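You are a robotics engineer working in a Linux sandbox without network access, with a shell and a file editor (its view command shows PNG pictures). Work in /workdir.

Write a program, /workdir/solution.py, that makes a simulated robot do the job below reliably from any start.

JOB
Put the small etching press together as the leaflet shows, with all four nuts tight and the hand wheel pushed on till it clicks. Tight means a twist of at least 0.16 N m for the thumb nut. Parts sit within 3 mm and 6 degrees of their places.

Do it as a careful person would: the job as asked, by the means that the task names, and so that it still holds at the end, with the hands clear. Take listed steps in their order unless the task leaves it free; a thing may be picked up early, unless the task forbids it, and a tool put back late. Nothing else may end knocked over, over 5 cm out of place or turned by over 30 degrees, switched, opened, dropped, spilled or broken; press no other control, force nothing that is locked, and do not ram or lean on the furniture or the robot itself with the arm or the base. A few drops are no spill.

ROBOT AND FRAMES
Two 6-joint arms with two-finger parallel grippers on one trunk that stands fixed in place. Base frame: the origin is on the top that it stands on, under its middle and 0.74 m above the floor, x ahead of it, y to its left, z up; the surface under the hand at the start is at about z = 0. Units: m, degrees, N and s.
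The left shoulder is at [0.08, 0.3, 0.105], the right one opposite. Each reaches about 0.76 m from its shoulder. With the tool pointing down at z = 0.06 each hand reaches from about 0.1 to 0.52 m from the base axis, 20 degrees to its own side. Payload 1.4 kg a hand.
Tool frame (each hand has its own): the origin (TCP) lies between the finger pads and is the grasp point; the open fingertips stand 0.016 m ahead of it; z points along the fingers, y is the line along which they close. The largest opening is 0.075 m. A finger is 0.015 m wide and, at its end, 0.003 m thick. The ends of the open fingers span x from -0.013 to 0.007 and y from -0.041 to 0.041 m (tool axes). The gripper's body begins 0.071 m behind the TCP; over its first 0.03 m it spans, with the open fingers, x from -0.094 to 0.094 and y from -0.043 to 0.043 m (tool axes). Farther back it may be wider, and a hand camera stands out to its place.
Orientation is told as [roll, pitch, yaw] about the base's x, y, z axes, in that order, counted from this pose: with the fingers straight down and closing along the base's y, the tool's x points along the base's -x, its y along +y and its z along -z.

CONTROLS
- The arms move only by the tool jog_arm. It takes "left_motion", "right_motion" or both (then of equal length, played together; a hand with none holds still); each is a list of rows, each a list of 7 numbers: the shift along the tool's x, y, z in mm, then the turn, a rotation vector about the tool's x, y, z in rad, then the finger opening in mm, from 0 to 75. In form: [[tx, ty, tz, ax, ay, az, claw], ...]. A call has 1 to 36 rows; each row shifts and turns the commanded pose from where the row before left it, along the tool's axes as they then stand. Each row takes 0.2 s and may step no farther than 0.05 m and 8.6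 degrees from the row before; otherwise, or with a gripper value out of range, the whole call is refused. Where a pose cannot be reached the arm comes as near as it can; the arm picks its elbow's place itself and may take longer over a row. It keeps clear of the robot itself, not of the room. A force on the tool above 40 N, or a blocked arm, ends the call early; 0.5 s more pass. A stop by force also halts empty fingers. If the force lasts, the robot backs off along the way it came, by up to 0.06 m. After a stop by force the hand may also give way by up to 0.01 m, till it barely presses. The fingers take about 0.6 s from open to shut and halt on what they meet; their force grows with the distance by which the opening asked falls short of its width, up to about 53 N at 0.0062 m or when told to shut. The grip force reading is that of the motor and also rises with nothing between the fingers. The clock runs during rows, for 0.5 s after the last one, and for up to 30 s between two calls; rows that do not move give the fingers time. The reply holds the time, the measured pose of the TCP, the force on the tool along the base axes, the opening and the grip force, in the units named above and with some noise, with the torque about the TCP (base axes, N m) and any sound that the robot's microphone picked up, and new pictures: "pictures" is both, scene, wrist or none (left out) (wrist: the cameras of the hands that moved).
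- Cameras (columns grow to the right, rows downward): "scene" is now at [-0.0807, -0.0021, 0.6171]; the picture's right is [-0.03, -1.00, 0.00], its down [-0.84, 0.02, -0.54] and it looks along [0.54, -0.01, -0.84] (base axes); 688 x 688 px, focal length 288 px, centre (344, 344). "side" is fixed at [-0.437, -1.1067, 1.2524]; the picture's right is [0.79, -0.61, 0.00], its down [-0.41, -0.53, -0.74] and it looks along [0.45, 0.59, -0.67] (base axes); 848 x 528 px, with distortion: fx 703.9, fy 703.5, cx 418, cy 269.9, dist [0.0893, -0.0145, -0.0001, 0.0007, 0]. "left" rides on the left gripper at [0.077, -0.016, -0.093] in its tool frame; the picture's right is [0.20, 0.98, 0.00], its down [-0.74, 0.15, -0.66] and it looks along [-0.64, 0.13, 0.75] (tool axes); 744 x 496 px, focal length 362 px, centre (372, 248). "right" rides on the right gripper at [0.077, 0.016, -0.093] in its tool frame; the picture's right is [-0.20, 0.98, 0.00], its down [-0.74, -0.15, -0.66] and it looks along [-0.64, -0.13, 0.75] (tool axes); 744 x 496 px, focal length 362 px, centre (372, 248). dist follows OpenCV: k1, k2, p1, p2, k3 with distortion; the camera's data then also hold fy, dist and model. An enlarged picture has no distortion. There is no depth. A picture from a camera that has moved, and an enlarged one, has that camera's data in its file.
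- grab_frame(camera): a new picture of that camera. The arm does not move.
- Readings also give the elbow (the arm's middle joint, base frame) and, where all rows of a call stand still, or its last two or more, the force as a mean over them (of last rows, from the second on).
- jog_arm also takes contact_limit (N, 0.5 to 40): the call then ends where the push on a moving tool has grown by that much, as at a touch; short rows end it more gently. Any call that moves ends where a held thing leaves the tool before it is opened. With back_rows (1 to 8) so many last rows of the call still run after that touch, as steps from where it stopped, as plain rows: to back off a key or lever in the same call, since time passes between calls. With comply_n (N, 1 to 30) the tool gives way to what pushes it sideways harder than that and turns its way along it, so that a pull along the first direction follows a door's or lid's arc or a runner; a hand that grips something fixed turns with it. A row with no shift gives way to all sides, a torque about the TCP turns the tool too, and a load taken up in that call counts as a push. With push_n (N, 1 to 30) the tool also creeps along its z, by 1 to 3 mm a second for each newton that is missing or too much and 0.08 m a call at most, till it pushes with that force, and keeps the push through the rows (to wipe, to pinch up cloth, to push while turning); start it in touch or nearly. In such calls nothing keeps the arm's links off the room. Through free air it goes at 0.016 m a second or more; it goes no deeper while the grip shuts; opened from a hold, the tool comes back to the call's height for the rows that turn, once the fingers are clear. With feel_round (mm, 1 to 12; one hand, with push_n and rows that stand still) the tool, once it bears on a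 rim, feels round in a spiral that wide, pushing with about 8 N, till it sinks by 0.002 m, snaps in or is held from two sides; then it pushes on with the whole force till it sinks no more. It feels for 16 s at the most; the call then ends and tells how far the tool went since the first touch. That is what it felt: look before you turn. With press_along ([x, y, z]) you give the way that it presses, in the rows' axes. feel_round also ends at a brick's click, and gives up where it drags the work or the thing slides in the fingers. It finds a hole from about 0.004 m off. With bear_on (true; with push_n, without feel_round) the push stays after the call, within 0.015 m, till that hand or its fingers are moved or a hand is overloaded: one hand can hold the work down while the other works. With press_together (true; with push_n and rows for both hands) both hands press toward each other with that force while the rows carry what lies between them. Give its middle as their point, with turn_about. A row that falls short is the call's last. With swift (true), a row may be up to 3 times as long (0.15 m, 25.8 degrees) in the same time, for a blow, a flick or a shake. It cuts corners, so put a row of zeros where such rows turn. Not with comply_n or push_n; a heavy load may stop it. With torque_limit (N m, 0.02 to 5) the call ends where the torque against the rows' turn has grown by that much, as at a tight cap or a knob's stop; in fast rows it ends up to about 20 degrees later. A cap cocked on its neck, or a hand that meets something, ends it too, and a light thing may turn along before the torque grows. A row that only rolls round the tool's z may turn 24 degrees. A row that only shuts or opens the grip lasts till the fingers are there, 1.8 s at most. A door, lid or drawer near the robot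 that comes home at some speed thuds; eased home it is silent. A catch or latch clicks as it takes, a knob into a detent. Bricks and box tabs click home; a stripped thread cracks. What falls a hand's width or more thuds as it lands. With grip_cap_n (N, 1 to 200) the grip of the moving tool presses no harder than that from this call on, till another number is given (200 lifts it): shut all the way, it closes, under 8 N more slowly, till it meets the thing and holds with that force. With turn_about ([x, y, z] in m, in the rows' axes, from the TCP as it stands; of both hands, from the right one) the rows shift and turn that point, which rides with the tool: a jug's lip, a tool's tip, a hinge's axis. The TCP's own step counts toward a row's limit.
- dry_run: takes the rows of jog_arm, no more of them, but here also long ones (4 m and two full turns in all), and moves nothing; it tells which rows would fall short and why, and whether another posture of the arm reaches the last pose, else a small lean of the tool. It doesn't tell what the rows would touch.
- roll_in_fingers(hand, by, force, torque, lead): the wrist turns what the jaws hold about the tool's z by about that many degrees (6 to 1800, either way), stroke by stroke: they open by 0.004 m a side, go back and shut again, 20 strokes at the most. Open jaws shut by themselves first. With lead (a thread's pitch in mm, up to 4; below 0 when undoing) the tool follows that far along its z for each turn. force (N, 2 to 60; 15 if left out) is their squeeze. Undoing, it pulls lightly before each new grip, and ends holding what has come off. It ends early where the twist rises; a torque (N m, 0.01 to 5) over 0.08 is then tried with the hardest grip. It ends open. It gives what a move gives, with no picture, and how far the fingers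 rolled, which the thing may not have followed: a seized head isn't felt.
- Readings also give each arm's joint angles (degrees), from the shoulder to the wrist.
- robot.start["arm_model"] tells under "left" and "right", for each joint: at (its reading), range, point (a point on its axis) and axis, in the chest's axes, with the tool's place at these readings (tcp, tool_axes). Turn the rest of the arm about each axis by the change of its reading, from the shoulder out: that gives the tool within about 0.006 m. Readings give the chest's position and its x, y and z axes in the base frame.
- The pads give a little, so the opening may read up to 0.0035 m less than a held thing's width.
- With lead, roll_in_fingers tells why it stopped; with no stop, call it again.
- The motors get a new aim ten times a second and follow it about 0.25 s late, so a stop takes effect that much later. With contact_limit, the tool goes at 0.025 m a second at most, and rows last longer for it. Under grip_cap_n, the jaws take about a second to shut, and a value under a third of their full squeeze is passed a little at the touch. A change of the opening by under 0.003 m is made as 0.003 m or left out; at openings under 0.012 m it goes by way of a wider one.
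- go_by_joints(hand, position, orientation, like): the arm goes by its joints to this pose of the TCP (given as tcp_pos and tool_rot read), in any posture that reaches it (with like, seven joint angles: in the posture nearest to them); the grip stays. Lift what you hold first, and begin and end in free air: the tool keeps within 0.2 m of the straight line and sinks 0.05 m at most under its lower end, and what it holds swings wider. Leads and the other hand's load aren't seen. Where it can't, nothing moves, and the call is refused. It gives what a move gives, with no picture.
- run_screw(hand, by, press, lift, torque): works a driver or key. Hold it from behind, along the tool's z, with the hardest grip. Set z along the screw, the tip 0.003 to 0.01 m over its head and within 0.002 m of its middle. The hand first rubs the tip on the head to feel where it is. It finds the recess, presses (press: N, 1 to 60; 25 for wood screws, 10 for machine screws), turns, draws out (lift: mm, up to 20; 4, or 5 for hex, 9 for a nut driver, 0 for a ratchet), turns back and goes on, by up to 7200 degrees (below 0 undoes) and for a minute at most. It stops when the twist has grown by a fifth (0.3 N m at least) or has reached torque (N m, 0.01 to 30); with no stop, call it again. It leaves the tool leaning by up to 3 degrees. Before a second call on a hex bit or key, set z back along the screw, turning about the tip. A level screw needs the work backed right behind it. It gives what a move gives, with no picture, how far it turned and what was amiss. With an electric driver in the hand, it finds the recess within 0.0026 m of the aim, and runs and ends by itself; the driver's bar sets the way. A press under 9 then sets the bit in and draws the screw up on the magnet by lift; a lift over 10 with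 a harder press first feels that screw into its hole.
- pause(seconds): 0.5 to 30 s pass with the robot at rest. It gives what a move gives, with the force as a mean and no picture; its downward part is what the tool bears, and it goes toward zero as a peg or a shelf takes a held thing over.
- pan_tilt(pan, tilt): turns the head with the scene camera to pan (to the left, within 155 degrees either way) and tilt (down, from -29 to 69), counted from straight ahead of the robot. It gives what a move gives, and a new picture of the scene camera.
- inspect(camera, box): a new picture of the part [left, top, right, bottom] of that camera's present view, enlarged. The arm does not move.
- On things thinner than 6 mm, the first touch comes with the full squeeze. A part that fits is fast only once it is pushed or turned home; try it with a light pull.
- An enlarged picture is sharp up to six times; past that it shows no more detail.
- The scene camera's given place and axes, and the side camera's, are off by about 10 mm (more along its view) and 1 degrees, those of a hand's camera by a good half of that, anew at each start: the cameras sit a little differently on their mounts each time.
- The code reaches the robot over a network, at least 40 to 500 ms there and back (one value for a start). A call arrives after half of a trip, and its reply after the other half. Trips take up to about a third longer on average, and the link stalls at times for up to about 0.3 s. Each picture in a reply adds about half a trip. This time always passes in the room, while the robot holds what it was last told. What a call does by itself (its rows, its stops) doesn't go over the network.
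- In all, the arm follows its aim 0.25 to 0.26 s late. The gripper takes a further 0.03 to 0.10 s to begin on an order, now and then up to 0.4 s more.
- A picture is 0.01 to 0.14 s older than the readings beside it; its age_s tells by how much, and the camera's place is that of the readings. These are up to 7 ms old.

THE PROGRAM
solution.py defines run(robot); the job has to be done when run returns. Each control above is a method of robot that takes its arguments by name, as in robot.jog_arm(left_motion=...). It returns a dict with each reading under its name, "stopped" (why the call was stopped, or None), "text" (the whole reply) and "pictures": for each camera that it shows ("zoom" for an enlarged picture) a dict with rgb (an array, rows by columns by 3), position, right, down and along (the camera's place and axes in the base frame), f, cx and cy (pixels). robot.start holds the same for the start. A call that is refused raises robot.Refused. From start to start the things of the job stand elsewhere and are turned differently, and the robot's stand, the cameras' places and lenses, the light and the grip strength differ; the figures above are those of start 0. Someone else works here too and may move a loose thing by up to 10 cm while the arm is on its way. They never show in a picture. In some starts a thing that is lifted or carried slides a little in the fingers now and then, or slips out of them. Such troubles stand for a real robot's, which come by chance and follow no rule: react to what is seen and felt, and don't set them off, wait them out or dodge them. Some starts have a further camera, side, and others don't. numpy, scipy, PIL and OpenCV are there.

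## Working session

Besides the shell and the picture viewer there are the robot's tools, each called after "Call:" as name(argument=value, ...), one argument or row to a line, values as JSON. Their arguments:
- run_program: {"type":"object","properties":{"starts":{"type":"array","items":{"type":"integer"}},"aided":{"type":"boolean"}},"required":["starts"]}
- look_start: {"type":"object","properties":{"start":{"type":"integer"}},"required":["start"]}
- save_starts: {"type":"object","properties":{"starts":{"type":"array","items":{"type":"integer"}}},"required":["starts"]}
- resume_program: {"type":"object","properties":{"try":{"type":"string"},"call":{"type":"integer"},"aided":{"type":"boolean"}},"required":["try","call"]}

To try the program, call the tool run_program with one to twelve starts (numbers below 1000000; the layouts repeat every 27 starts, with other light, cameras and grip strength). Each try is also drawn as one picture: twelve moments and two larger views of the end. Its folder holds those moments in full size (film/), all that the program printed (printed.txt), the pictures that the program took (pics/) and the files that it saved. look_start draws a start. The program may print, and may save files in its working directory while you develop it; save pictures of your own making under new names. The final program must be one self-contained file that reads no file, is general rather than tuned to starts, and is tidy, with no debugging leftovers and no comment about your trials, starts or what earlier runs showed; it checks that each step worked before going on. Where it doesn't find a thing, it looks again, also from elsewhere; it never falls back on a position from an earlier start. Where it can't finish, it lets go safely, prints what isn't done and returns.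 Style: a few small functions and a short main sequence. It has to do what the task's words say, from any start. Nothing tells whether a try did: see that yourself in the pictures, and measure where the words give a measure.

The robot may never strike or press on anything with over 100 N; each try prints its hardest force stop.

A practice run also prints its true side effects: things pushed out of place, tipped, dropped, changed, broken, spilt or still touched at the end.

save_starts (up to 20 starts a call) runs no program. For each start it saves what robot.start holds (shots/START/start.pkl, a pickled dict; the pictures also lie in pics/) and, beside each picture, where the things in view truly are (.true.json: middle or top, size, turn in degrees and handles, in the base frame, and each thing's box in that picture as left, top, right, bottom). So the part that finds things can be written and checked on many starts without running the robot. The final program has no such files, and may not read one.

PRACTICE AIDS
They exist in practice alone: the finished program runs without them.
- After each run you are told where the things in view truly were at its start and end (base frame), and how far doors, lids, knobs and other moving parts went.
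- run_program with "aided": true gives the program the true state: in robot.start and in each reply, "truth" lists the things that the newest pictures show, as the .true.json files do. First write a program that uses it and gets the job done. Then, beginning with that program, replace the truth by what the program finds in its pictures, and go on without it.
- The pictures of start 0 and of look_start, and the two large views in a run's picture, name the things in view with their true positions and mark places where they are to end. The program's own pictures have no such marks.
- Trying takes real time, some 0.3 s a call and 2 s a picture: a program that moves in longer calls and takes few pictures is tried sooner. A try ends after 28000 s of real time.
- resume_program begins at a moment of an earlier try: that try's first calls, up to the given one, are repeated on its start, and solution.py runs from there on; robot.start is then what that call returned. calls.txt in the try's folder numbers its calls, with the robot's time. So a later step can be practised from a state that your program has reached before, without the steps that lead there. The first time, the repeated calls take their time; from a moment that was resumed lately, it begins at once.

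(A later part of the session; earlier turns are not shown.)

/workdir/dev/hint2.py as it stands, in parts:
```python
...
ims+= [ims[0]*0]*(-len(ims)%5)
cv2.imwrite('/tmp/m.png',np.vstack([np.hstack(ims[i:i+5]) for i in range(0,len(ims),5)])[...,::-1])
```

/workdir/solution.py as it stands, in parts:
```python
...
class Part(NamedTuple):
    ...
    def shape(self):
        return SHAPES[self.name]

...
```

Call:
run_program(
  starts=[274,244,246,250,254,259],
)

```text
start 274: the program ran to its end; ended at 2357 s after 1031 calls; force stops 0; side effects: none; picture: runs/061_start274/film.png
truly, at the start (base frame, m): press frame middle [0.353, -0.067, 0.05], turned 136.0 degrees; lower roller middle [0.323, 0.137, 0.019], turned -89.0 degrees; bed plate middle [0.442, 0.209, 0.016], turned -89.0 degrees; felt pad middle [0.295, -0.29, 0.015], turned -90.0 degrees; top roller middle [0.312, 0.212, 0.019], turned -89.0 degrees; bearing bar middle [0.375, -0.27, 0.016], turned -90.0 degrees; bearing bar middle [0.44, -0.27, 0.016], turned -90.0 degrees; thumb nut middle [0.315, -0.446, 0.013], turned 15.0 degrees; thumb nut middle [0.328, -0.494, 0.007], turned 146.0 degrees; thumb nut middle [0.372, -0.551, 0.007], turned 41.0 degrees; thumb nut middle [0.355, -0.4, 0.012], turned -112.0 degrees; hand wheel middle [0.208, -0.394, 0.015], turned 135.0 degrees; roller tray middle [0.367, 0.208, 0.007], turned -89.0 degrees; fern print tea towel middle [0.614, 0.372, 0.029], its own corners [[0.506, 0.404, 0.001], [0.582, 0.308, 0.001], [0.649, 0.311, 0.001], [0.599, 0.462, 0.001]], 22% lying open; fittings tray middle [0.365, -0.33, 0.008], turned -90.0 degrees; press leaflet middle [0.618, -0.082, 0.133], turned -89.0 degrees
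truly, at the end (base frame, m): press frame middle [0.205, -0.021, 0.05], turned 179.0 degrees; lower roller middle [0.205, -0.022, 0.025], turned 179.0 degrees; bed plate middle [0.204, -0.021, 0.042], turned -1.0 degrees; felt pad middle [0.206, -0.021, 0.047], turned 180.0 degrees; top roller middle [0.206, -0.012, 0.062], turned 179.0 degrees; bearing bar middle [0.206, 0.02, 0.078], turned 180.0 degrees; bearing bar middle [0.205, -0.062, 0.078], turned 179.0 degrees; thumb nut middle [0.179, -0.062, 0.095], turned 136.0 degrees; thumb nut middle [0.18, 0.02, 0.095], turned -141.0 degrees; thumb nut middle [0.231, -0.063, 0.095], turned 118.0 degrees; thumb nut middle [0.232, 0.019, 0.095], turned -7.0 degrees; hand wheel middle [0.207, 0.045, 0.062], turned 2.0 degrees; fittings tray middle [0.365, -0.33, 0.008], turned -90.0 degrees
the right arm was stopped (out of reach); looking again
the right arm was stopped (out of reach); looking again
The press is put together.

start 244: the program ran to its end; ended at 1991 s after 949 calls; force stops 0; side effects: none; picture: runs/061_start244/film.png
truly, at the start (base frame, m): press frame middle [0.375, 0.021, 0.05], turned -160.0 degrees; lower roller middle [0.327, 0.2, 0.019], turned -87.0 degrees; bed plate middle [0.444, 0.276, 0.016], turned -87.0 degrees; felt pad middle [0.295, -0.24, 0.015], turned -90.0 degrees; top roller middle [0.314, 0.275, 0.019], turned -87.0 degrees; bearing bar middle [0.375, -0.22, 0.016], turned -90.0 degrees; bearing bar middle [0.44, -0.22, 0.016], turned -90.0 degrees; thumb nut middle [0.319, -0.504, 0.007], turned 127.0 degrees; thumb nut middle [0.367, -0.446, 0.007], turned -96.0 degrees; thumb nut middle [0.394, -0.352, 0.012], turned 70.0 degrees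; thumb nut middle [0.411, -0.307, 0.012], turned -94.0 degrees; hand wheel middle [0.303, -0.384, 0.02], turned -105.0 degrees; roller tray middle [0.369, 0.272, 0.007], turned -87.0 degrees; fittings tray middle [0.365, -0.28, 0.008], turned -90.0 degrees; yellow t-shirt middle [0.603, -0.421, 0.032], its own corners (two of the hem, then the upper outer ends) [[0.524, -0.425, 0.001], [0.596, -0.417, 0.001], [0.652, -0.519, 0.001], [0.548, -0.344, 0.001]], the middle of its top edge [0.687, -0.443, 0.005], 21% lying open; fern print tea towel middle [0.614, 0.422, 0.029], its own corners [[0.506, 0.454, 0.001], [0.582, 0.358, 0.001], [0.649, 0.361, 0.001], [0.599, 0.512, 0.001]], 22% lying open
truly, at the end (base frame, m): press frame middle [0.212, -0.018, 0.05], turned -174.0 degrees; lower roller middle [0.211, -0.018, 0.025], turned -174.0 degrees; bed plate middle [0.212, -0.018, 0.042], turned 6.0 degrees; felt pad middle [0.211, -0.018, 0.047], turned -174.0 degrees; top roller middle [0.211, -0.009, 0.062], turned -175.0 degrees; bearing bar middle [0.208, 0.024, 0.078], turned -174.0 degrees; bearing bar middle [0.216, -0.059, 0.078], turned -174.0 degrees; thumb nut middle [0.233, 0.026, 0.095], turned -42.0 degrees; thumb nut middle [0.19, -0.061, 0.095], turned -32.0 degrees; thumb nut middle [0.182, 0.02, 0.095], turned -172.0 degrees; thumb nut middle [0.242, -0.056, 0.095], turned -107.0 degrees; hand wheel middle [0.206, 0.048, 0.062], turned -175.0 degrees; roller tray middle [0.369, 0.273, 0.007], turned -87.0 degrees; fittings tray middle [0.365, -0.28, 0.008], turned -90.0 degrees
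The press is put together.

start 246: the program ran to its end; ended at 2281 s after 1192 calls; force stops 1, the hardest at 40 N; side effects: none; picture: runs/061_start246/film.png
truly, at the start (base frame, m): press frame middle [0.38, 0.016, 0.05], turned -17.0 degrees; lower roller middle [0.324, 0.181, 0.019], turned -91.0 degrees; bed plate middle [0.445, 0.249, 0.016], turned -91.0 degrees; felt pad middle [0.295, -0.24, 0.015], turned -90.0 degrees; top roller middle [0.316, 0.256, 0.019], turned -91.0 degrees; bearing bar middle [0.375, -0.22, 0.016], turned -90.0 degrees; bearing bar middle [0.44, -0.22, 0.016], turned -90.0 degrees; thumb nut middle [0.239, -0.479, 0.007], turned 70.0 degrees; thumb nut middle [0.359, -0.416, 0.009], turned -20.0 degrees; thumb nut middle [0.226, -0.4, 0.007], turned -119.0 degrees; thumb nut middle [0.362, -0.301, 0.012], turned -78.0 degrees; hand wheel middle [0.3, -0.36, 0.02], turned -90.0 degrees; roller tray middle [0.37, 0.25, 0.007], turned -91.0 degrees; fittings tray middle [0.365, -0.28, 0.008], turned -90.0 degrees; yellow t-shirt middle [0.603, -0.421, 0.032], its own corners (two of the hem, then the upper outer ends) [[0.524, -0.425, 0.001], [0.596, -0.417, 0.001], [0.652, -0.519, 0.001], [0.548, -0.344, 0.001]], the middle of its top edge [0.687, -0.443, 0.005], 21% lying open; fern print tea towel middle [0.614, 0.422, 0.029], its own corners [[0.506, 0.454, 0.001], [0.582, 0.358, 0.001], [0.649, 0.361, 0.001], [0.599, 0.512, 0.001]], 22% lying open
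truly, at the end (base frame, m): press frame middle [0.213, -0.051, 0.05], turned 178.0 degrees; lower roller middle [0.213, -0.052, 0.025], turned 178.0 degrees; bed plate middle [0.214, -0.052, 0.042], turned -2.0 degrees; felt pad middle [0.212, -0.052, 0.047], turned -2.0 degrees; top roller middle [0.213, -0.043, 0.062], turned 179.0 degrees; bearing bar middle [0.214, -0.01, 0.078], turned 178.0 degrees; bearing bar middle [0.211, -0.093, 0.078], turned 179.0 degrees; thumb nut middle [0.238, -0.093, 0.095], turned 161.0 degrees; thumb nut middle [0.186, -0.092, 0.095], turned 109.0 degrees; thumb nut middle [0.188, -0.01, 0.095], turned -89.0 degrees; thumb nut middle [0.24, -0.011, 0.095], turned -3.0 degrees; hand wheel middle [0.214, 0.015, 0.062], turned -1.0 degrees; fittings tray middle [0.366, -0.279, 0.008], turned -90.0 degrees; roller tray middle [0.37, 0.25, 0.007], turned -91.0 degrees
the thumb nut is not where it was; looking again
The press is put together.

start 250: the program ran to its end; ended at 2073 s after 1008 calls; force stops 0; side effects: none; picture: runs/061_start250/film.png
truly, at the start (base frame, m): press frame middle [0.384, -0.003, 0.05], turned 171.0 degrees; lower roller middle [0.318, 0.149, 0.019], turned -92.0 degrees; bed plate middle [0.441, 0.214, 0.016], turned -92.0 degrees; felt pad middle [0.295, -0.24, 0.015], turned -90.0 degrees; top roller middle [0.312, 0.224, 0.019], turned -92.0 degrees; bearing bar middle [0.375, -0.22, 0.016], turned -90.0 degrees; bearing bar middle [0.44, -0.22, 0.016], turned -90.0 degrees; thumb nut middle [0.454, -0.476, 0.007], turned 85.0 degrees; thumb nut middle [0.347, -0.416, 0.009], turned -22.0 degrees; thumb nut middle [0.352, -0.324, 0.012], turned 140.0 degrees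; thumb nut middle [0.404, -0.327, 0.012], turned -85.0 degrees; hand wheel middle [0.228, -0.387, 0.015], turned 18.0 degrees; fittings tray middle [0.365, -0.28, 0.008], turned -90.0 degrees; roller tray middle [0.366, 0.217, 0.007], turned -92.0 degrees; yellow t-shirt middle [0.603, -0.421, 0.032], its own corners (two of the hem, then the upper outer ends) [[0.524, -0.425, 0.001], [0.596, -0.417, 0.001], [0.652, -0.519, 0.001], [0.548, -0.344, 0.001]], the middle of its top edge [0.687, -0.443, 0.005], 21% lying open; fern print tea towel middle [0.614, 0.422, 0.029], its own corners [[0.506, 0.454, 0.001], [0.582, 0.358, 0.001], [0.649, 0.361, 0.001], [0.599, 0.512, 0.001]], 22% lying open
truly, at the end (base frame, m): press frame middle [0.202, -0.025, 0.05], turned -180.0 degrees; lower roller middle [0.202, -0.026, 0.025], turned -180.0 degrees; bed plate middle [0.204, -0.024, 0.042], turned 0.0 degrees; felt pad middle [0.204, -0.025, 0.047], turned -179.0 degrees; top roller middle [0.202, -0.016, 0.062], turned -179.0 degrees; bearing bar middle [0.202, -0.065, 0.078], turned -180.0 degrees; bearing bar middle [0.201, 0.016, 0.078], turned -179.0 degrees; thumb nut middle [0.229, -0.066, 0.095], turned 141.0 degrees; thumb nut middle [0.177, -0.066, 0.095], turned 108.0 degrees; thumb nut middle [0.228, 0.016, 0.095], turned 105.0 degrees; thumb nut middle [0.176, 0.016, 0.095], turned 30.0 degrees; hand wheel middle [0.201, 0.041, 0.062], turned 1.0 degrees; fittings tray middle [0.366, -0.28, 0.008], turned -90.0 degrees
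The press is put together.

start 254: the program ran to its end; ended at 2280 s after 1017 calls; force stops 0; side effects: none; picture: runs/061_start254/film.png
truly, at the start (base frame, m): press frame middle [0.288, 0.086, 0.05], turned -120.0 degrees; lower roller middle [0.275, 0.29, 0.019], turned -88.0 degrees; bed plate middle [0.392, 0.365, 0.016], turned -88.0 degrees; felt pad middle [0.245, -0.14, 0.015], turned -90.0 degrees; top roller middle [0.263, 0.365, 0.019], turned -88.0 degrees; bearing bar middle [0.325, -0.12, 0.016], turned -90.0 degrees; bearing bar middle [0.39, -0.12, 0.016], turned -90.0 degrees; thumb nut middle [0.357, -0.356, 0.007], turned -28.0 degrees; thumb nut middle [0.169, -0.343, 0.007], turned 161.0 degrees; thumb nut middle [0.271, -0.35, 0.007], turned 122.0 degrees; thumb nut middle [0.27, -0.273, 0.012], turned 121.0 degrees; hand wheel middle [0.112, -0.16, 0.015], turned -136.0 degrees; roller tray middle [0.317, 0.362, 0.007], turned -88.0 degrees; yellow t-shirt middle [0.553, -0.321, 0.032], its own corners (two of the hem, then the upper outer ends) [[0.474, -0.325, 0.001], [0.546, -0.317, 0.001], [0.602, -0.419, 0.001], [0.498, -0.244, 0.001]], the middle of its top edge [0.637, -0.343, 0.005], 21% lying open; fittings tray middle [0.315, -0.18, 0.008], turned -90.0 degrees; press leaflet middle [0.566, 0.054, 0.133], turned -89.0 degrees
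truly, at the end (base frame, m): press frame middle [0.21, 0.002, 0.05], turned 178.0 degrees; lower roller middle [0.209, 0.002, 0.025], turned 178.0 degrees; bed plate middle [0.21, 0.001, 0.042], turned 178.0 degrees; felt pad middle [0.21, 0.002, 0.047], turned -1.0 degrees; top roller middle [0.21, 0.011, 0.062], turned 179.0 degrees; bearing bar middle [0.211, 0.043, 0.078], turned 178.0 degrees; bearing bar middle [0.208, -0.038, 0.078], turned 179.0 degrees; thumb nut middle [0.183, -0.038, 0.095], turned 31.0 degrees; thumb nut middle [0.185, 0.044, 0.095], turned -46.0 degrees; thumb nut middle [0.235, -0.04, 0.095], turned 180.0 degrees; thumb nut middle [0.237, 0.042, 0.095], turned 30.0 degrees; hand wheel middle [0.212, 0.068, 0.062], turned 179.0 degrees; roller tray middle [0.317, 0.362, 0.007], turned -88.0 degrees
the hand wheel is not where it was; looking again
The press is put together.

start 259: the program ran to its end; ended at 2815 s after 1422 calls; force stops 0; side effects: none; picture: runs/061_start259/film.png
truly, at the start (base frame, m): press frame middle [0.333, 0.134, 0.05], turned 9.0 degrees; lower roller middle [0.328, 0.388, 0.019], turned -89.0 degrees; bed plate middle [0.446, 0.46, 0.016], turned -89.0 degrees; felt pad middle [0.295, -0.04, 0.015], turned -90.0 degrees; top roller middle [0.317, 0.462, 0.019], turned -89.0 degrees; bearing bar middle [0.375, -0.02, 0.016], turned -90.0 degrees; bearing bar middle [0.44, -0.02, 0.016], turned -90.0 degrees; thumb nut middle [0.457, -0.267, 0.007], turned -61.0 degrees; thumb nut middle [0.361, -0.097, 0.012], turned -123.0 degrees; thumb nut middle [0.445, -0.105, 0.012], turned -90.0 degrees; thumb nut middle [0.468, -0.159, 0.012], turned -170.0 degrees; hand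 wheel middle [0.219, -0.165, 0.015], turned -156.0 degrees; roller tray middle [0.371, 0.459, 0.007], turned -89.0 degrees; press leaflet middle [0.611, 0.213, 0.133], turned -90.0 degrees; yellow t-shirt middle [0.603, -0.221, 0.032], its own corners (two of the hem, then the upper outer ends) [[0.524, -0.225, 0.001], [0.596, -0.217, 0.001], [0.652, -0.319, 0.001], [0.548, -0.144, 0.001]], the middle of its top edge [0.687, -0.243, 0.005], 21% lying open; fittings tray middle [0.365, -0.08, 0.008], turned -90.0 degrees
truly, at the end (base frame, m): press frame middle [0.251, 0.104, 0.05], turned 180.0 degrees; lower roller middle [0.25, 0.103, 0.025], turned 180.0 degrees; bed plate middle [0.25, 0.103, 0.042], turned 180.0 degrees; felt pad middle [0.252, 0.103, 0.047], turned 0.0 degrees; top roller middle [0.251, 0.113, 0.062], turned 180.0 degrees; bearing bar middle [0.252, 0.145, 0.078], turned 0.0 degrees; bearing bar middle [0.251, 0.063, 0.078], turned 0.0 degrees; thumb nut middle [0.277, 0.063, 0.095], turned 84.0 degrees; thumb nut middle [0.277, 0.145, 0.095], turned -51.0 degrees; thumb nut middle [0.225, 0.145, 0.095], turned 13.0 degrees; thumb nut middle [0.225, 0.063, 0.095], turned -150.0 degrees; hand wheel middle [0.251, 0.17, 0.062], turned 180.0 degrees; roller tray middle [0.371, 0.458, 0.007], turned -89.0 degrees
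the felt does not sit right; looking again
the thumb nut is not where it was; looking again
The press is put together.
```

```bash
cd /workdir; cmp solution.py dev/old61/clean.py && echo same; cat dev/endchk.py; tail -3 dev/ends.txt; ls runs/061_start246 runs/061_start246/pics | head -12; grep -n -i "force\|stopp" runs/061_start246/calls.txt | head
```

```text
same
"""ends typed from the tool's replies: frame x y yaw; lower; bed; felt; top; bars; nuts; wheel (mm)"""
import numpy as np, sys
E={}
for l in open('/workdir/dev/ends.txt'):
    k,t=l.split(':'); E[k]=[list(map(float,p.split())) for p in t.split(';')]
N=['lower','bed','felt','top','bar','bar','nut','nut','nut','nut','wheel']
S={'lower':[(0,0,24.5)],'bed':[(0,0,41.5)],'felt':[(0,0,46.5)],'top':[(0,9.6,62.5)],'bar':[(0,41,78),(0,-41,78)],'nut':[(x,y,94.5) for x in(26,-26) for y in(41,-41)],'wheel':[(0,66.5,62.5)]}
for k,rows in E.items():
    if len(sys.argv)>1 and k not in sys.argv[1:]: continue
    fx,fy,yaw=rows[0]; a=np.radians(yaw+180); R=np.array([[np.cos(a),np.sin(a)],[-np.sin(a),np.cos(a)]]); out=[]
    for n,r in zip(N,rows[1:]):
        p=np.r_[R@(np.array(r[:2])-(fx,fy)),r[2]]; out.append((min(np.linalg.norm(p-s) for s in S[n]),n))
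    print(k,' '.join(f'{n} {d:.1f}' for d,n in out),'| worst',round(max(out)[0],1))
238:212 26 179;211 26 25;211 25 42;212 26 47;212 34 62;213 67 78;211 -16 78;185 -15 95;238 66 95;237 -16 95;186 67 95;212 92 62
240:201 -46 178;200 -47 25;199 -46 42;201 -46 47;201 -37 62;202 -5 78;199 -87 78;225 -88 95;173 -86 95;177 -4 95;229 -6 95;203 20 62
242:198 -37 180;199 -37 25;197 -38 42;199 -38 47;198 -29 62;198 -79 78;198 4 78;172 4 95;224 -79 95;224 3 95;172 -78 95;198 29 62
runs/061_start246:
calls.txt
film
film.png
pics
printed.txt
solution.py

runs/061_start246/pics:
000_left.json
000_left.png
000_right.json
```

```bash
cd /workdir/dev; cat >> ends.txt <<'EOF'
274:205 -21 179;205 -22 25;204 -21 42;206 -21 47;206 -12 62;206 20 78;205 -62 78;179 -62 95;180 20 95;231 -63 95;232 19 95;207 45 62
244:212 -18 -174;211 -18 25;212 -18 42;211 -18 47;211 -9 62;208 24 78;216 -59 78;233 26 95;190 -61 95;182 20 95;242 -56 95;206 48 62
246:213 -51 178;213 -52 25;214 -52 42;212 -52 47;213 -43 62;214 -10 78;211 -93 78;238 -93 95;186 -92 95;188 -10 95;240 -11 95;214 15 62
250:202 -25 180;202 -26 25;204 -24 42;204 -25 47;202 -16 62;202 -65 78;201 16 78;229 -66 95;177 -66 95;228 16 95;176 16 95;201 41 62
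254:210 2 178;209 2 25;210 1 42;210 2 47;210 11 62;211 43 78;208 -38 78;183 -38 95;185 44 95;235 -40 95;237 42 95;212 68 62
259:251 104 180;250 103 25;250 103 42;252 103 47;251 113 62;252 145 78;251 63 78;277 63 95;277 145 95;225 145 95;225 63 95;251 170 62
EOF
python3 endchk.py 274 244 246 250 254 259; cd ../runs; head -c 600 061_start246/calls.txt; echo; grep -v "^[0-9 ]*.*jog_arm" 061_start246/calls.txt | grep -ci stop; tail -5 061_start246/calls.txt | cut -c1-200; cat ../dev/odd.py
```

```text
274 lower 1.1 bed 1.1 felt 1.1 top 1.1 bar 0.3 bar 0.7 nut 1.0 nut 0.7 nut 1.0 nut 0.8 wheel 1.1 | worst 1.1
244 lower 1.1 bed 0.5 felt 1.1 top 0.7 bar 1.3 bar 0.4 nut 0.9 nut 0.8 nut 0.5 nut 0.5 wheel 1.1 | worst 1.3
246 lower 1.1 bed 1.5 felt 1.5 top 1.7 bar 0.4 bar 1.2 nut 0.7 nut 1.1 nut 1.1 nut 0.7 wheel 1.5 | worst 1.7
250 lower 1.1 bed 2.3 felt 2.1 top 0.8 bar 1.0 bar 1.0 nut 1.1 nut 1.1 nut 0.5 nut 0.5 wheel 1.2 | worst 2.3
254 lower 1.1 bed 1.1 felt 0.5 top 0.8 bar 0.4 bar 1.1 nut 0.7 nut 0.7 nut 0.7 nut 0.7 wheel 0.8 | worst 1.1
259 lower 1.5 bed 1.5 felt 1.5 top 0.8 bar 1.0 bar 0.0 nut 0.5 nut 0.5 nut 0.5 nut 0.5 wheel 0.7 | worst 1.5
1 1.4 s jog_arm
2 3.8 s jog_arm
3 3.9 s grab_frame
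4 5.4 s jog_arm
5 7.8 s jog_arm
6 7.9 s grab_frame
7 12.9 s jog_arm
8 17.8 s jog_arm
9 18.9 s pan_tilt
10 19.1 s inspect
11 19.2 s inspect
12 19.4 s inspect
13 31.1 s jog_arm
14 39.0 s jog_arm
15 41.2 s jog_arm
16 42.4 s jog_arm
17 42.5 s grab_frame
18 45.6 s jog_arm
19 45.7 s grab_frame
20 47.8 s jog_arm
21 49.0 s jog_arm
22 49.8 s jog_arm
23 50.6 s jog_arm
24 51.4 s jog_arm
25 52.2 s jog_arm
26 53.2 s jog_arm
27 53.9 s jog_arm
28 55.0 s jog_arm
29 56.0 s jog_arm
30 57.0 s jog_arm
31 58.0 s jog_arm
32 60.2 s jog_arm
33 60.3 s grab_frame
34 61
0
1188 2270.2 s go_by_joints
1189 2271.6 s jog_arm
1190 2272.4 s go_by_joints
1191 2280.2 s jog_arm
1192 2281.0 s jog_arm
"""odd.py RUN...: calls that were stopped, fell short or heard something"""
from kin import *; import sys,re
for run in sys.argv[1:]:
    out=[]
    for n,name,kw,r in load_log(rundir(run)):
        if name in('dry_run','start') : continue
        t=r.get('text',''); m=re.search(r'out of reach[^\n]*',t); h='L' if 'left_motion' in kw or kw.get('hand')=='left' else 'R'
        p=(np.array(r.get(('left' if h=='L' else 'right')+'_tcp_pos',[0,0,0]))*1e3).round().astype(int).tolist()
        if m: out.append(f"{n}{h}{p} "+re.sub(r'.*\(row \d+: ','',m.group(0))[:48])
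        elif r.get('stopped') and 'torque' not in r['stopped'] and 'twist' not in r['stopped']: out.append(f"{n}{h}{p} "+r['stopped'][14:70])
        if r.get('heard') and r['heard']!='snap': out.append(f"{n} heard {r['heard']}")
    print(run,'; '.join(out))
```

View /workdir/runs/061_start246/film.png

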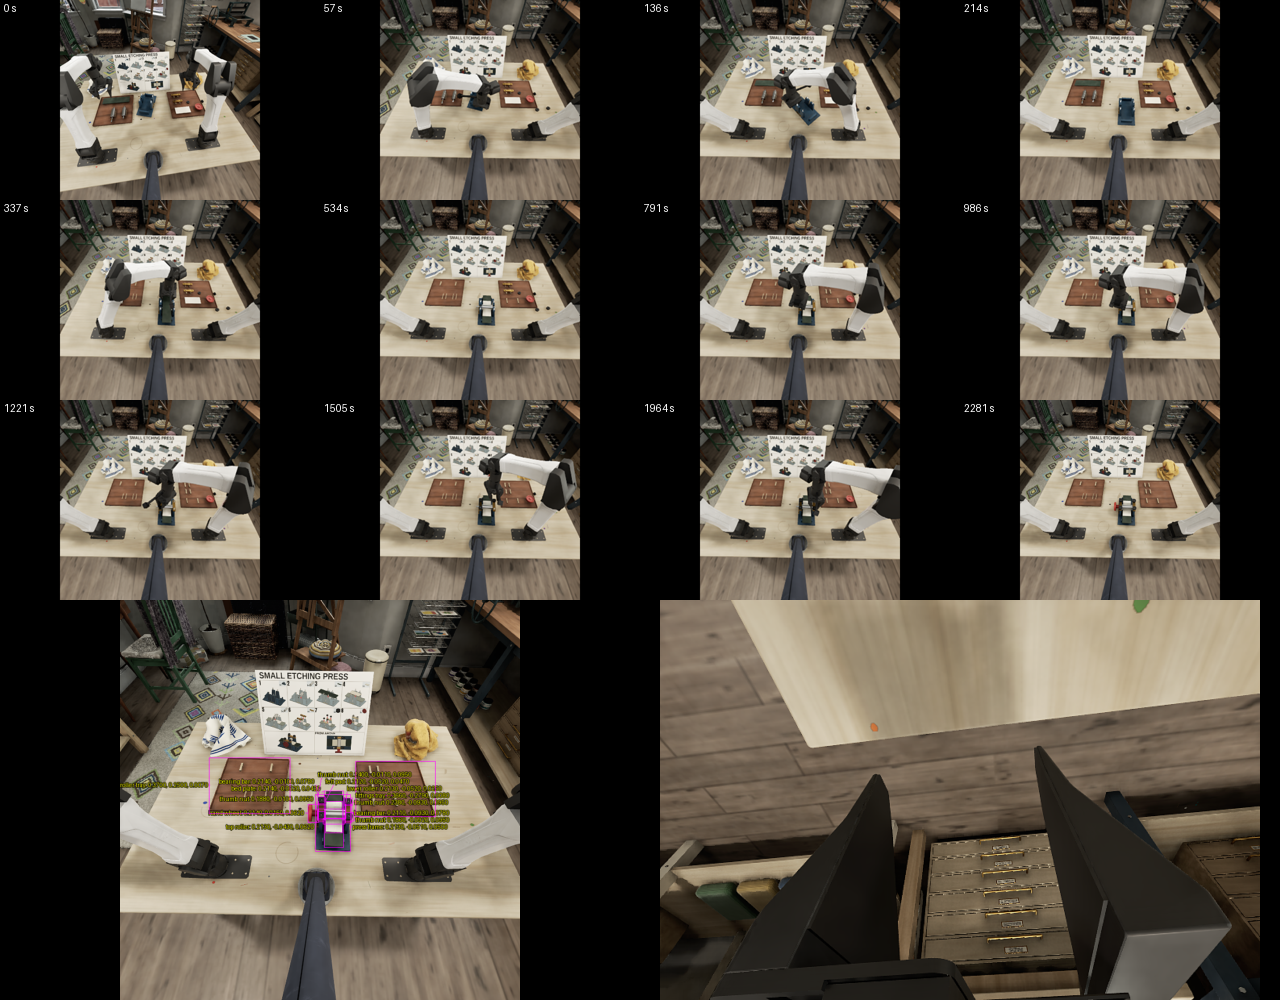

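Call:
run_program(
  starts=[261,275,280,293],
)

```text
start 261: the program ran to its end; ended at 2360 s after 1024 calls; force stops 0; side effects: none; picture: runs/062_start261/film.png
truly, at the start (base frame, m): press frame middle [0.389, -0.009, 0.05], turned -103.0 degrees; lower roller middle [0.32, 0.19, 0.019], turned -90.0 degrees; bed plate middle [0.44, 0.26, 0.016], turned -90.0 degrees; felt pad middle [0.295, -0.236, 0.015], turned -89.0 degrees; top roller middle [0.31, 0.265, 0.019], turned -90.0 degrees; bearing bar middle [0.374, -0.215, 0.016], turned -89.0 degrees; bearing bar middle [0.439, -0.214, 0.016], turned -89.0 degrees; thumb nut middle [0.458, -0.368, 0.012], turned -178.0 degrees; thumb nut middle [0.287, -0.437, 0.007], turned -16.0 degrees; thumb nut middle [0.454, -0.336, 0.012], turned -53.0 degrees; thumb nut middle [0.391, -0.464, 0.007], turned 25.0 degrees; hand wheel middle [0.258, -0.338, 0.02], turned -167.0 degrees; roller tray middle [0.365, 0.26, 0.007], turned -90.0 degrees; fittings tray middle [0.365, -0.275, 0.008], turned -89.0 degrees; yellow t-shirt middle [0.603, -0.421, 0.032], its own corners (two of the hem, then the upper outer ends) [[0.524, -0.425, 0.001], [0.596, -0.417, 0.001], [0.652, -0.519, 0.001], [0.548, -0.344, 0.001]], the middle of its top edge [0.687, -0.443, 0.005], 21% lying open; fern print tea towel middle [0.614, 0.422, 0.029], its own corners [[0.506, 0.454, 0.001], [0.582, 0.358, 0.001], [0.649, 0.361, 0.001], [0.599, 0.512, 0.001]], 22% lying open
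truly, at the end (base frame, m): press frame middle [0.213, -0.048, 0.05], turned 177.0 degrees; lower roller middle [0.213, -0.048, 0.025], turned 177.0 degrees; bed plate middle [0.213, -0.049, 0.042], turned -3.0 degrees; felt pad middle [0.214, -0.049, 0.047], turned -3.0 degrees; top roller middle [0.214, -0.039, 0.062], turned 178.0 degrees; bearing bar middle [0.215, -0.006, 0.078], turned 177.0 degrees; bearing bar middle [0.211, -0.089, 0.078], turned 177.0 degrees; thumb nut middle [0.189, -0.006, 0.095], turned -119.0 degrees; thumb nut middle [0.237, -0.09, 0.095], turned 66.0 degrees; thumb nut middle [0.241, -0.008, 0.095], turned 82.0 degrees; thumb nut middle [0.185, -0.088, 0.095], turned 103.0 degrees; hand wheel middle [0.216, 0.018, 0.062], turned 178.0 degrees; fittings tray middle [0.365, -0.275, 0.008], turned -89.0 degrees; roller tray middle [0.365, 0.26, 0.007], turned -90.0 degrees
The press is put together.

start 275: the program ran to its end; ended at 2236 s after 987 calls; force stops 0; side effects: none; picture: runs/062_start275/film.png
truly, at the start (base frame, m): press frame middle [0.355, -0.047, 0.05], turned -168.0 degrees; lower roller middle [0.323, 0.15, 0.019], turned -91.0 degrees; bed plate middle [0.445, 0.216, 0.016], turned -91.0 degrees; felt pad middle [0.299, -0.244, 0.015], turned -91.0 degrees; top roller middle [0.315, 0.225, 0.019], turned -91.0 degrees; bearing bar middle [0.38, -0.225, 0.016], turned -91.0 degrees; bearing bar middle [0.445, -0.226, 0.016], turned -91.0 degrees; thumb nut middle [0.294, -0.497, 0.007], turned 143.0 degrees; thumb nut middle [0.364, -0.367, 0.012], turned -105.0 degrees; thumb nut middle [0.398, -0.448, 0.007], turned -117.0 degrees; thumb nut middle [0.209, -0.411,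 0.007], turned 141.0 degrees; hand wheel middle [0.179, -0.305, 0.015], turned -83.0 degrees; fittings tray middle [0.369, -0.285, 0.008], turned -91.0 degrees; roller tray middle [0.37, 0.218, 0.007], turned -91.0 degrees; yellow t-shirt middle [0.603, -0.421, 0.032], its own corners (two of the hem, then the upper outer ends) [[0.524, -0.425, 0.001], [0.596, -0.417, 0.001], [0.652, -0.519, 0.001], [0.548, -0.344, 0.001]], the middle of its top edge [0.687, -0.443, 0.005], 21% lying open; fern print tea towel middle [0.614, 0.422, 0.029], its own corners [[0.506, 0.454, 0.001], [0.582, 0.358, 0.001], [0.649, 0.361, 0.001], [0.599, 0.512, 0.001]], 22% lying open
truly, at the end (base frame, m): press frame middle [0.228, -0.031, 0.05], turned -179.0 degrees; lower roller middle [0.228, -0.031, 0.025], turned -179.0 degrees; bed plate middle [0.228, -0.031, 0.042], turned 1.0 degrees; felt pad middle [0.228, -0.031, 0.047], turned -179.0 degrees; top roller middle [0.228, -0.022, 0.062], turned -178.0 degrees; bearing bar middle [0.229, -0.072, 0.078], turned -179.0 degrees; bearing bar middle [0.227, 0.01, 0.078], turned -179.0 degrees; thumb nut middle [0.255, -0.071, 0.095], turned -143.0 degrees; thumb nut middle [0.203, -0.072, 0.095], turned -77.0 degrees; thumb nut middle [0.202, 0.01, 0.095], turned -47.0 degrees; thumb nut middle [0.253, 0.011, 0.095], turned -141.0 degrees; hand wheel middle [0.226, 0.035, 0.062], turned -178.0 degrees; fittings tray middle [0.369, -0.285, 0.008], turned -91.0 degrees
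the thumb nut is not where it was; looking again
the left hand is held up; looking again
The press is put together.

start 280: the program ran to its end; ended at 2049 s after 1017 calls; force stops 0; side effects: none; picture: runs/062_start280/film.png
truly, at the start (base frame, m): press frame middle [0.391, 0.037, 0.05], turned 114.0 degrees; lower roller middle [0.322, 0.234, 0.019], turned -91.0 degrees; bed plate middle [0.443, 0.303, 0.016], turned -91.0 degrees; felt pad middle [0.295, -0.19, 0.015], turned -90.0 degrees; top roller middle [0.313, 0.309, 0.019], turned -91.0 degrees; bearing bar middle [0.375, -0.17, 0.016], turned -90.0 degrees; bearing bar middle [0.44, -0.17, 0.016], turned -90.0 degrees; thumb nut middle [0.459, -0.447, 0.007], turned 97.0 degrees; thumb nut middle [0.363, -0.298, 0.012], turned 175.0 degrees; thumb nut middle [0.414, -0.325, 0.012], turned -149.0 degrees; thumb nut middle [0.417, -0.384, 0.007], turned 28.0 degrees; hand wheel middle [0.211, -0.341, 0.015], turned -50.0 degrees; roller tray middle [0.368, 0.303, 0.007], turned -91.0 degrees; fittings tray middle [0.365, -0.23, 0.008], turned -90.0 degrees; yellow t-shirt middle [0.603, -0.371, 0.032], its own corners (two of the hem, then the upper outer ends) [[0.524, -0.375, 0.001], [0.596, -0.367, 0.001], [0.652, -0.469, 0.001], [0.548, -0.294, 0.001]], the middle of its top edge [0.687, -0.393, 0.005], 21% lying open; fern print tea towel middle [0.614, 0.472, 0.029], its own corners [[0.506, 0.504, 0.001], [0.582, 0.408, 0.001], [0.649, 0.411, 0.001], [0.599, 0.562, 0.001]], 22% lying open
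truly, at the end (base frame, m): press frame middle [0.219, -0.032, 0.05], turned -179.0 degrees; lower roller middle [0.218, -0.033, 0.025], turned -179.0 degrees; bed plate middle [0.22, -0.032, 0.042], turned -178.0 degrees; felt pad middle [0.219, -0.032, 0.047], turned 2.0 degrees; top roller middle [0.219, -0.023, 0.062], turned -178.0 degrees; bearing bar middle [0.218, 0.009, 0.078], turned -179.0 degrees; bearing bar middle [0.22, -0.074, 0.078], turned -179.0 degrees; thumb nut middle [0.194, -0.074, 0.095], turned 161.0 degrees; thumb nut middle [0.244, 0.009, 0.095], turned -86.0 degrees; thumb nut middle [0.192, 0.008, 0.095], turned -104.0 degrees; thumb nut middle [0.246, -0.073, 0.095], turned 102.0 degrees; hand wheel middle [0.217, 0.034, 0.062], turned -178.0 degrees; roller tray middle [0.368, 0.304, 0.007], turned -91.0 degrees
the frame is not where it was; looking again
The press is put together.

start 293: the program ran to its end; ended at 2141 s after 1042 calls; force stops 0; side effects: none; picture: runs/062_start293/film.png
truly, at the start (base frame, m): press frame middle [0.348, 0.066, 0.05], turned -20.0 degrees; lower roller middle [0.32, 0.24, 0.019], turned -90.0 degrees; bed plate middle [0.44, 0.31, 0.016], turned -90.0 degrees; felt pad middle [0.295, -0.19, 0.015], turned -90.0 degrees; top roller middle [0.31, 0.315, 0.019], turned -90.0 degrees; bearing bar middle [0.375, -0.17, 0.016], turned -90.0 degrees; bearing bar middle [0.44, -0.17, 0.016], turned -90.0 degrees; thumb nut middle [0.441, -0.342, 0.012], turned -66.0 degrees; thumb nut middle [0.442, -0.267, 0.012], turned 83.0 degrees; thumb nut middle [0.322, -0.329, 0.012], turned -150.0 degrees; thumb nut middle [0.217, -0.353, 0.007], turned 69.0 degrees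; hand wheel middle [0.136, -0.213, 0.015], turned -118.0 degrees; roller tray middle [0.365, 0.31, 0.007], turned -90.0 degrees; fittings tray middle [0.365, -0.23, 0.008], turned -90.0 degrees; yellow t-shirt middle [0.603, -0.371, 0.032], its own corners (two of the hem, then the upper outer ends) [[0.524, -0.375, 0.001], [0.596, -0.367, 0.001], [0.652, -0.469, 0.001], [0.548, -0.294, 0.001]], the middle of its top edge [0.687, -0.393, 0.005], 21% lying open; fern print tea towel middle [0.614, 0.472, 0.029], its own corners [[0.506, 0.504, 0.001], [0.582, 0.408, 0.001], [0.649, 0.411, 0.001], [0.599, 0.562, 0.001]], 22% lying open
truly, at the end (base frame, m): press frame middle [0.198, -0.023, 0.05], turned -180.0 degrees; lower roller middle [0.197, -0.024, 0.025], turned -180.0 degrees; bed plate middle [0.197, -0.023, 0.042], turned -179.0 degrees; felt pad middle [0.196, -0.024, 0.047], turned -179.0 degrees; top roller middle [0.198, -0.015, 0.062], turned 180.0 degrees; bearing bar middle [0.197, 0.018, 0.078], turned -180.0 degrees; bearing bar middle [0.197, -0.064, 0.078], turned 180.0 degrees; thumb nut middle [0.172, -0.064, 0.095], turned -109.0 degrees; thumb nut middle [0.224, -0.064, 0.095], turned 127.0 degrees; thumb nut middle [0.171, 0.018, 0.095], turned 152.0 degrees; thumb nut middle [0.223, 0.018, 0.095], turned -32.0 degrees; hand wheel middle [0.198, 0.043, 0.062], turned 0.0 degrees; roller tray middle [0.365, 0.31, 0.007], turned -90.0 degrees
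The press is put together.
```

```bash
cd /workdir; cmp solution.py dev/old61/clean.py && cmp solution.py runs/062_start293/solution.py && echo same; cd dev; cat >> ends.txt <<'EOF'
261:213 -48 177;213 -48 25;213 -49 42;214 -49 47;214 -39 62;215 -6 78;211 -89 78;189 -6 95;237 -90 95;241 -8 95;185 -88 95;216 18 62
275:228 -31 -179;228 -31 25;228 -31 42;228 -31 47;228 -22 62;229 -72 78;227 10 78;255 -71 95;203 -72 95;202 10 95;253 11 95;226 35 62
280:219 -32 -179;218 -33 25;220 -32 42;219 -32 47;219 -23 62;218 9 78;220 -74 78;194 -74 95;244 9 95;192 8 95;246 -73 95;217 34 62
293:198 -23 180;197 -24 25;197 -23 42;196 -24 47;198 -15 62;197 18 78;197 -64 78;172 -64 95;224 -64 95;171 18 95;223 18 95;198 43 62
EOF
python3 endchk.py 261 275 280 293; cd ..; grep -nE "open\(|pickle|np\.load|imread|imwrite|truth|note\(|/workdir|^import|^from" solution.py; grep -n "print(" solution.py; sed -n '/^def tighten/,/^def /p;/^def push_home/,/^def /p' solution.py; ls runs/062_start275/film runs/062_start275/pics | head -20
```

```text
same
261 lower 0.5 bed 1.1 felt 1.5 top 0.9 bar 1.1 bar 0.2 nut 0.6 nut 0.6 nut 0.7 nut 0.7 wheel 0.8 | worst 1.5
275 lower 0.5 bed 0.5 felt 0.5 top 0.8 bar 0.3 bar 0.3 nut 0.8 nut 0.7 nut 1.0 nut 0.8 wheel 1.1 | worst 1.1
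280 lower 1.5 bed 1.1 felt 0.5 top 0.8 bar 0.3 bar 1.0 nut 0.8 nut 0.7 nut 0.8 nut 0.7 wheel 1.1 | worst 1.5
293 lower 1.5 bed 1.1 felt 2.3 top 1.7 bar 1.0 bar 1.0 nut 0.5 nut 0.5 nut 1.1 nut 1.1 wheel 0.7 | worst 2.3
6:import contextlib
7:import copy
8:import functools
9:import itertools
10:from typing import NamedTuple
12:import cv2
13:import numpy as np
14:from numpy.linalg import inv, norm
15:from scipy.optimize import least_squares
16:from scipy.spatial import ConvexHull
17:from scipy.spatial.transform import Rotation
1627:            print(f'{trouble}; looking again')
1660:        print('The press is put together.')
1662:        print(f"Stopped: {trouble}. Not done: {', '.join(part.name for part in job.todo) or 'the last check'}.")
def tighten(job, arm, part):
    """Turn a nut down its stud, stroke by stroke, till it bears on the bar and is tight."""
    arm.relax()
    arm.grip(36)
    arm.held, tight = np.eye(4), False
    for _ in range(22):
        arm.reset()
        at, score = see_seat(job, arm, part)
        miss = gap(part.seat, at)
        if score < .5 or norm(miss[:2]) > 3 * MM:
            raise Trouble('the thumb nut is not on its stud')
        if tight and miss[2] < 2 * MM:
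            return
        tight = stroke(arm, part, miss[2])
    raise Trouble('a thumb nut does not get tight')


# ---------------------------------------------------------------- the hand wheel

def back_up(job):
def push_home(job):
    """Push the wheel harder and harder against the other hand, till it clicks."""
    back_up(job)
    rest = [arm.q for arm in job.arms]
    for force in range(3, 46, 3):
        reply = press_together(job, rest, np.linspace(force - 3, force, 5)[1:])
        clicked = any(sound in reply.get('heard', '') for sound in ('snap', 'click'))
        stopped = reply['stopped'] or 'out of reach' in reply['text']
        if clicked or stopped:
            break
    if stopped:
        for arm in job.arms:
            arm.lose_track()
    else:
        press_together(job, rest, np.linspace(force, 0, force // 2 + 2)[1:])
    if clicked:
        job.left.relax()
        job.left.grip(WHEEL.width + 12)
    job.right.line(shift(*job.frame[:3, 1] * -.03) @ job.right.pose, free=False)
    job.right.park()
    if not clicked:
        raise Trouble('the hand wheel does not click')


# ---------------------------------------------------------------- the job

def share_out(job):
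runs/062_start275/film:
00_0s.png
01_54s.png
02_112s.png
03_230s.png
04_367s.png
05_566s.png
06_775s.png
07_958s.png
08_1192s.png
09_1645s.png
10_1923s.png
11_2236s.png

runs/062_start275/pics:
000_left.json
000_left.png
000_right.json
000_right.png
000_scene.json
```

```bash
cd /workdir; sed -n '/^def stroke/,/^def tighten/p' solution.py; python3 - <<'EOF'
import cv2,glob,numpy as np
ims=[]
for d in sorted(glob.glob('runs/06[12]_*')):
    f=sorted(glob.glob(d+'/film/11_*.png'))
    if not f: continue
    im=cv2.imread(f[0]); h,w=im.shape[:2]; im=cv2.resize(im[int(.33*h):int(.75*h),int(.2*w):int(.8*w)],(400,280),interpolation=cv2.INTER_CUBIC)
    cv2.putText(im,d[-3:],(5,22),0,.7,(0,0,255),2); ims.append(im)
ims+=[ims[0]*0]*(-len(ims)%4)
cv2.imwrite('/tmp/m.png',np.vstack([np.hstack(ims[i:i+4]) for i in range(0,len(ims),4)]))
EOF
```

```text
def stroke_poses(arm, part, height):
    """Tool poses round a nut at this height over its seat: clockwise as far as the wrist rolls, and bearing down."""
    stud = upright(arm.frame, arm.frame[2, 3]) @ part.seat
    out = stud[:2, 3] - arm.points[0, :2]
    middle = np.arctan2(out[1], out[0]) / DEG - yaw_of(stud)
    helix = np.linspace((108, max(height, 0)), (-108, max(height - .004, 0)), 30)
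    return [stud @ pinch(0, 0, .0065 + z, middle + turn) for turn, z in helix]


def twist_on(arm):
    """Turn on in small steps; tells whether the twist stays at a tight nut's."""
    twists = [0]
    while len(twists) < (16 if max(twists) > .2 else 7) and abs(arm.q[5]) < 113 * DEG and min(twists[-2:]) < SNUG:
        arm.send([arm.solve(arm.chain(arm.command)[0] @ spin('z', 2), arm.command)])
        twists.append(arm.reply[arm.side + '_moment'][2])
    arm.relax()
    return min(twists[-2:]) >= SNUG


def stroke(arm, part, height):
    """Take a new grip on a nut and turn it; tells whether it came tight."""
    poses = stroke_poses(arm, part, height)
    back = [arm.joints(pose(at[:3, :3], poses[0][:3, 3])) for at in poses]
    arm.follow(back[np.argmin([abs(q[5] - arm.q[5]) for q in back])::-1])
    arm.approach(poses[0])
    arm.grip(0)
    try:
        with contextlib.suppress(Trouble):
            arm.follow([arm.joints(at) for at in poses[1:]], False, torque_limit=.18 if height < .0025 else .35)
        return holds(arm, part) and bool(arm.reply['stopped']) and twist_on(arm)
    finally:
        arm.grip(36)


def tighten(job, arm, part):
```

View /tmp/m.png

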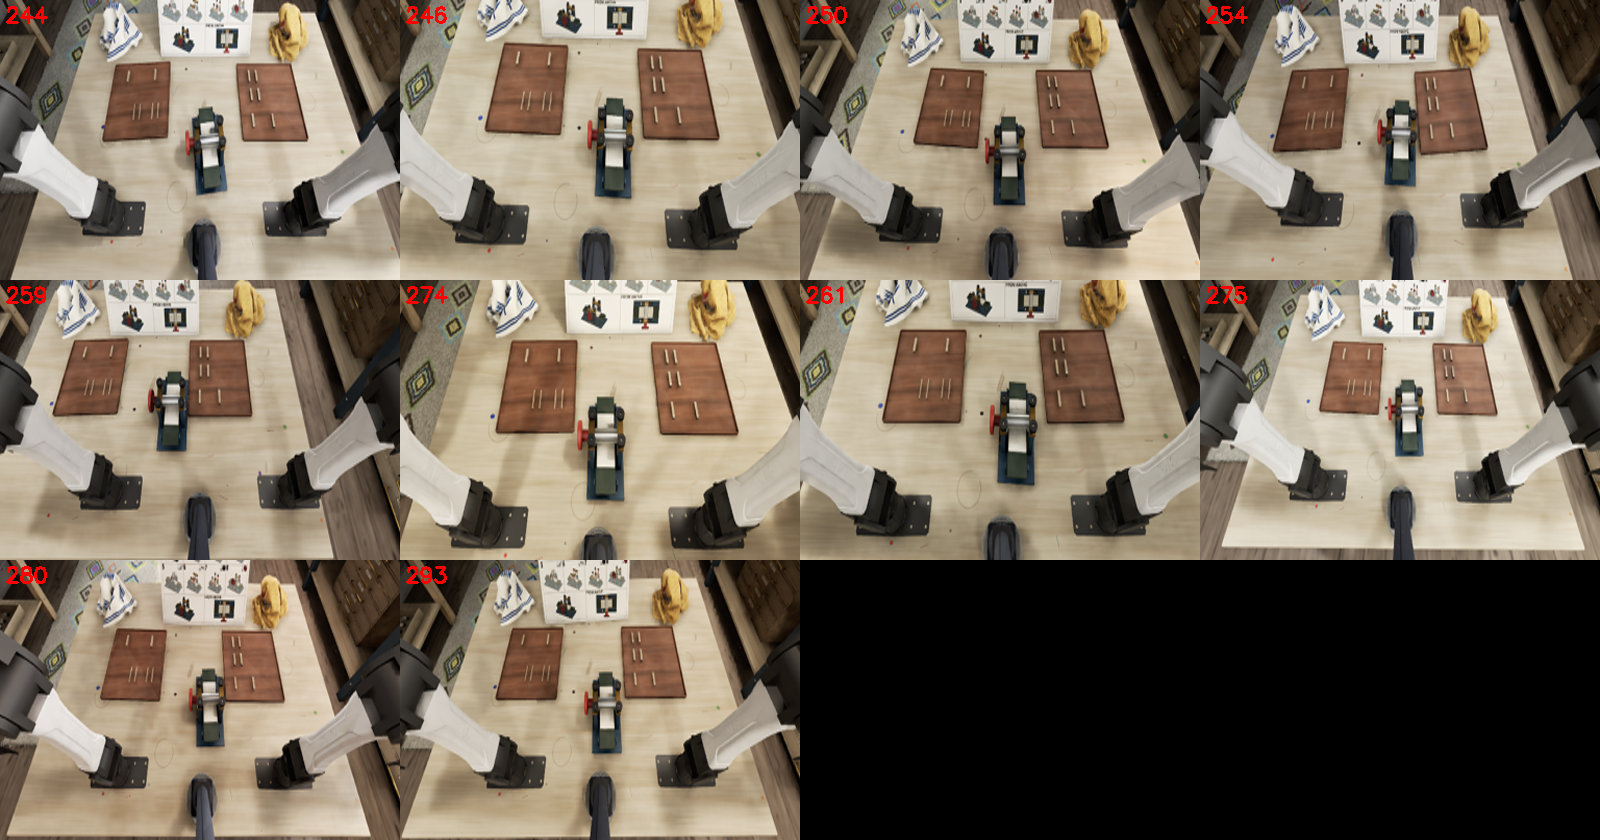

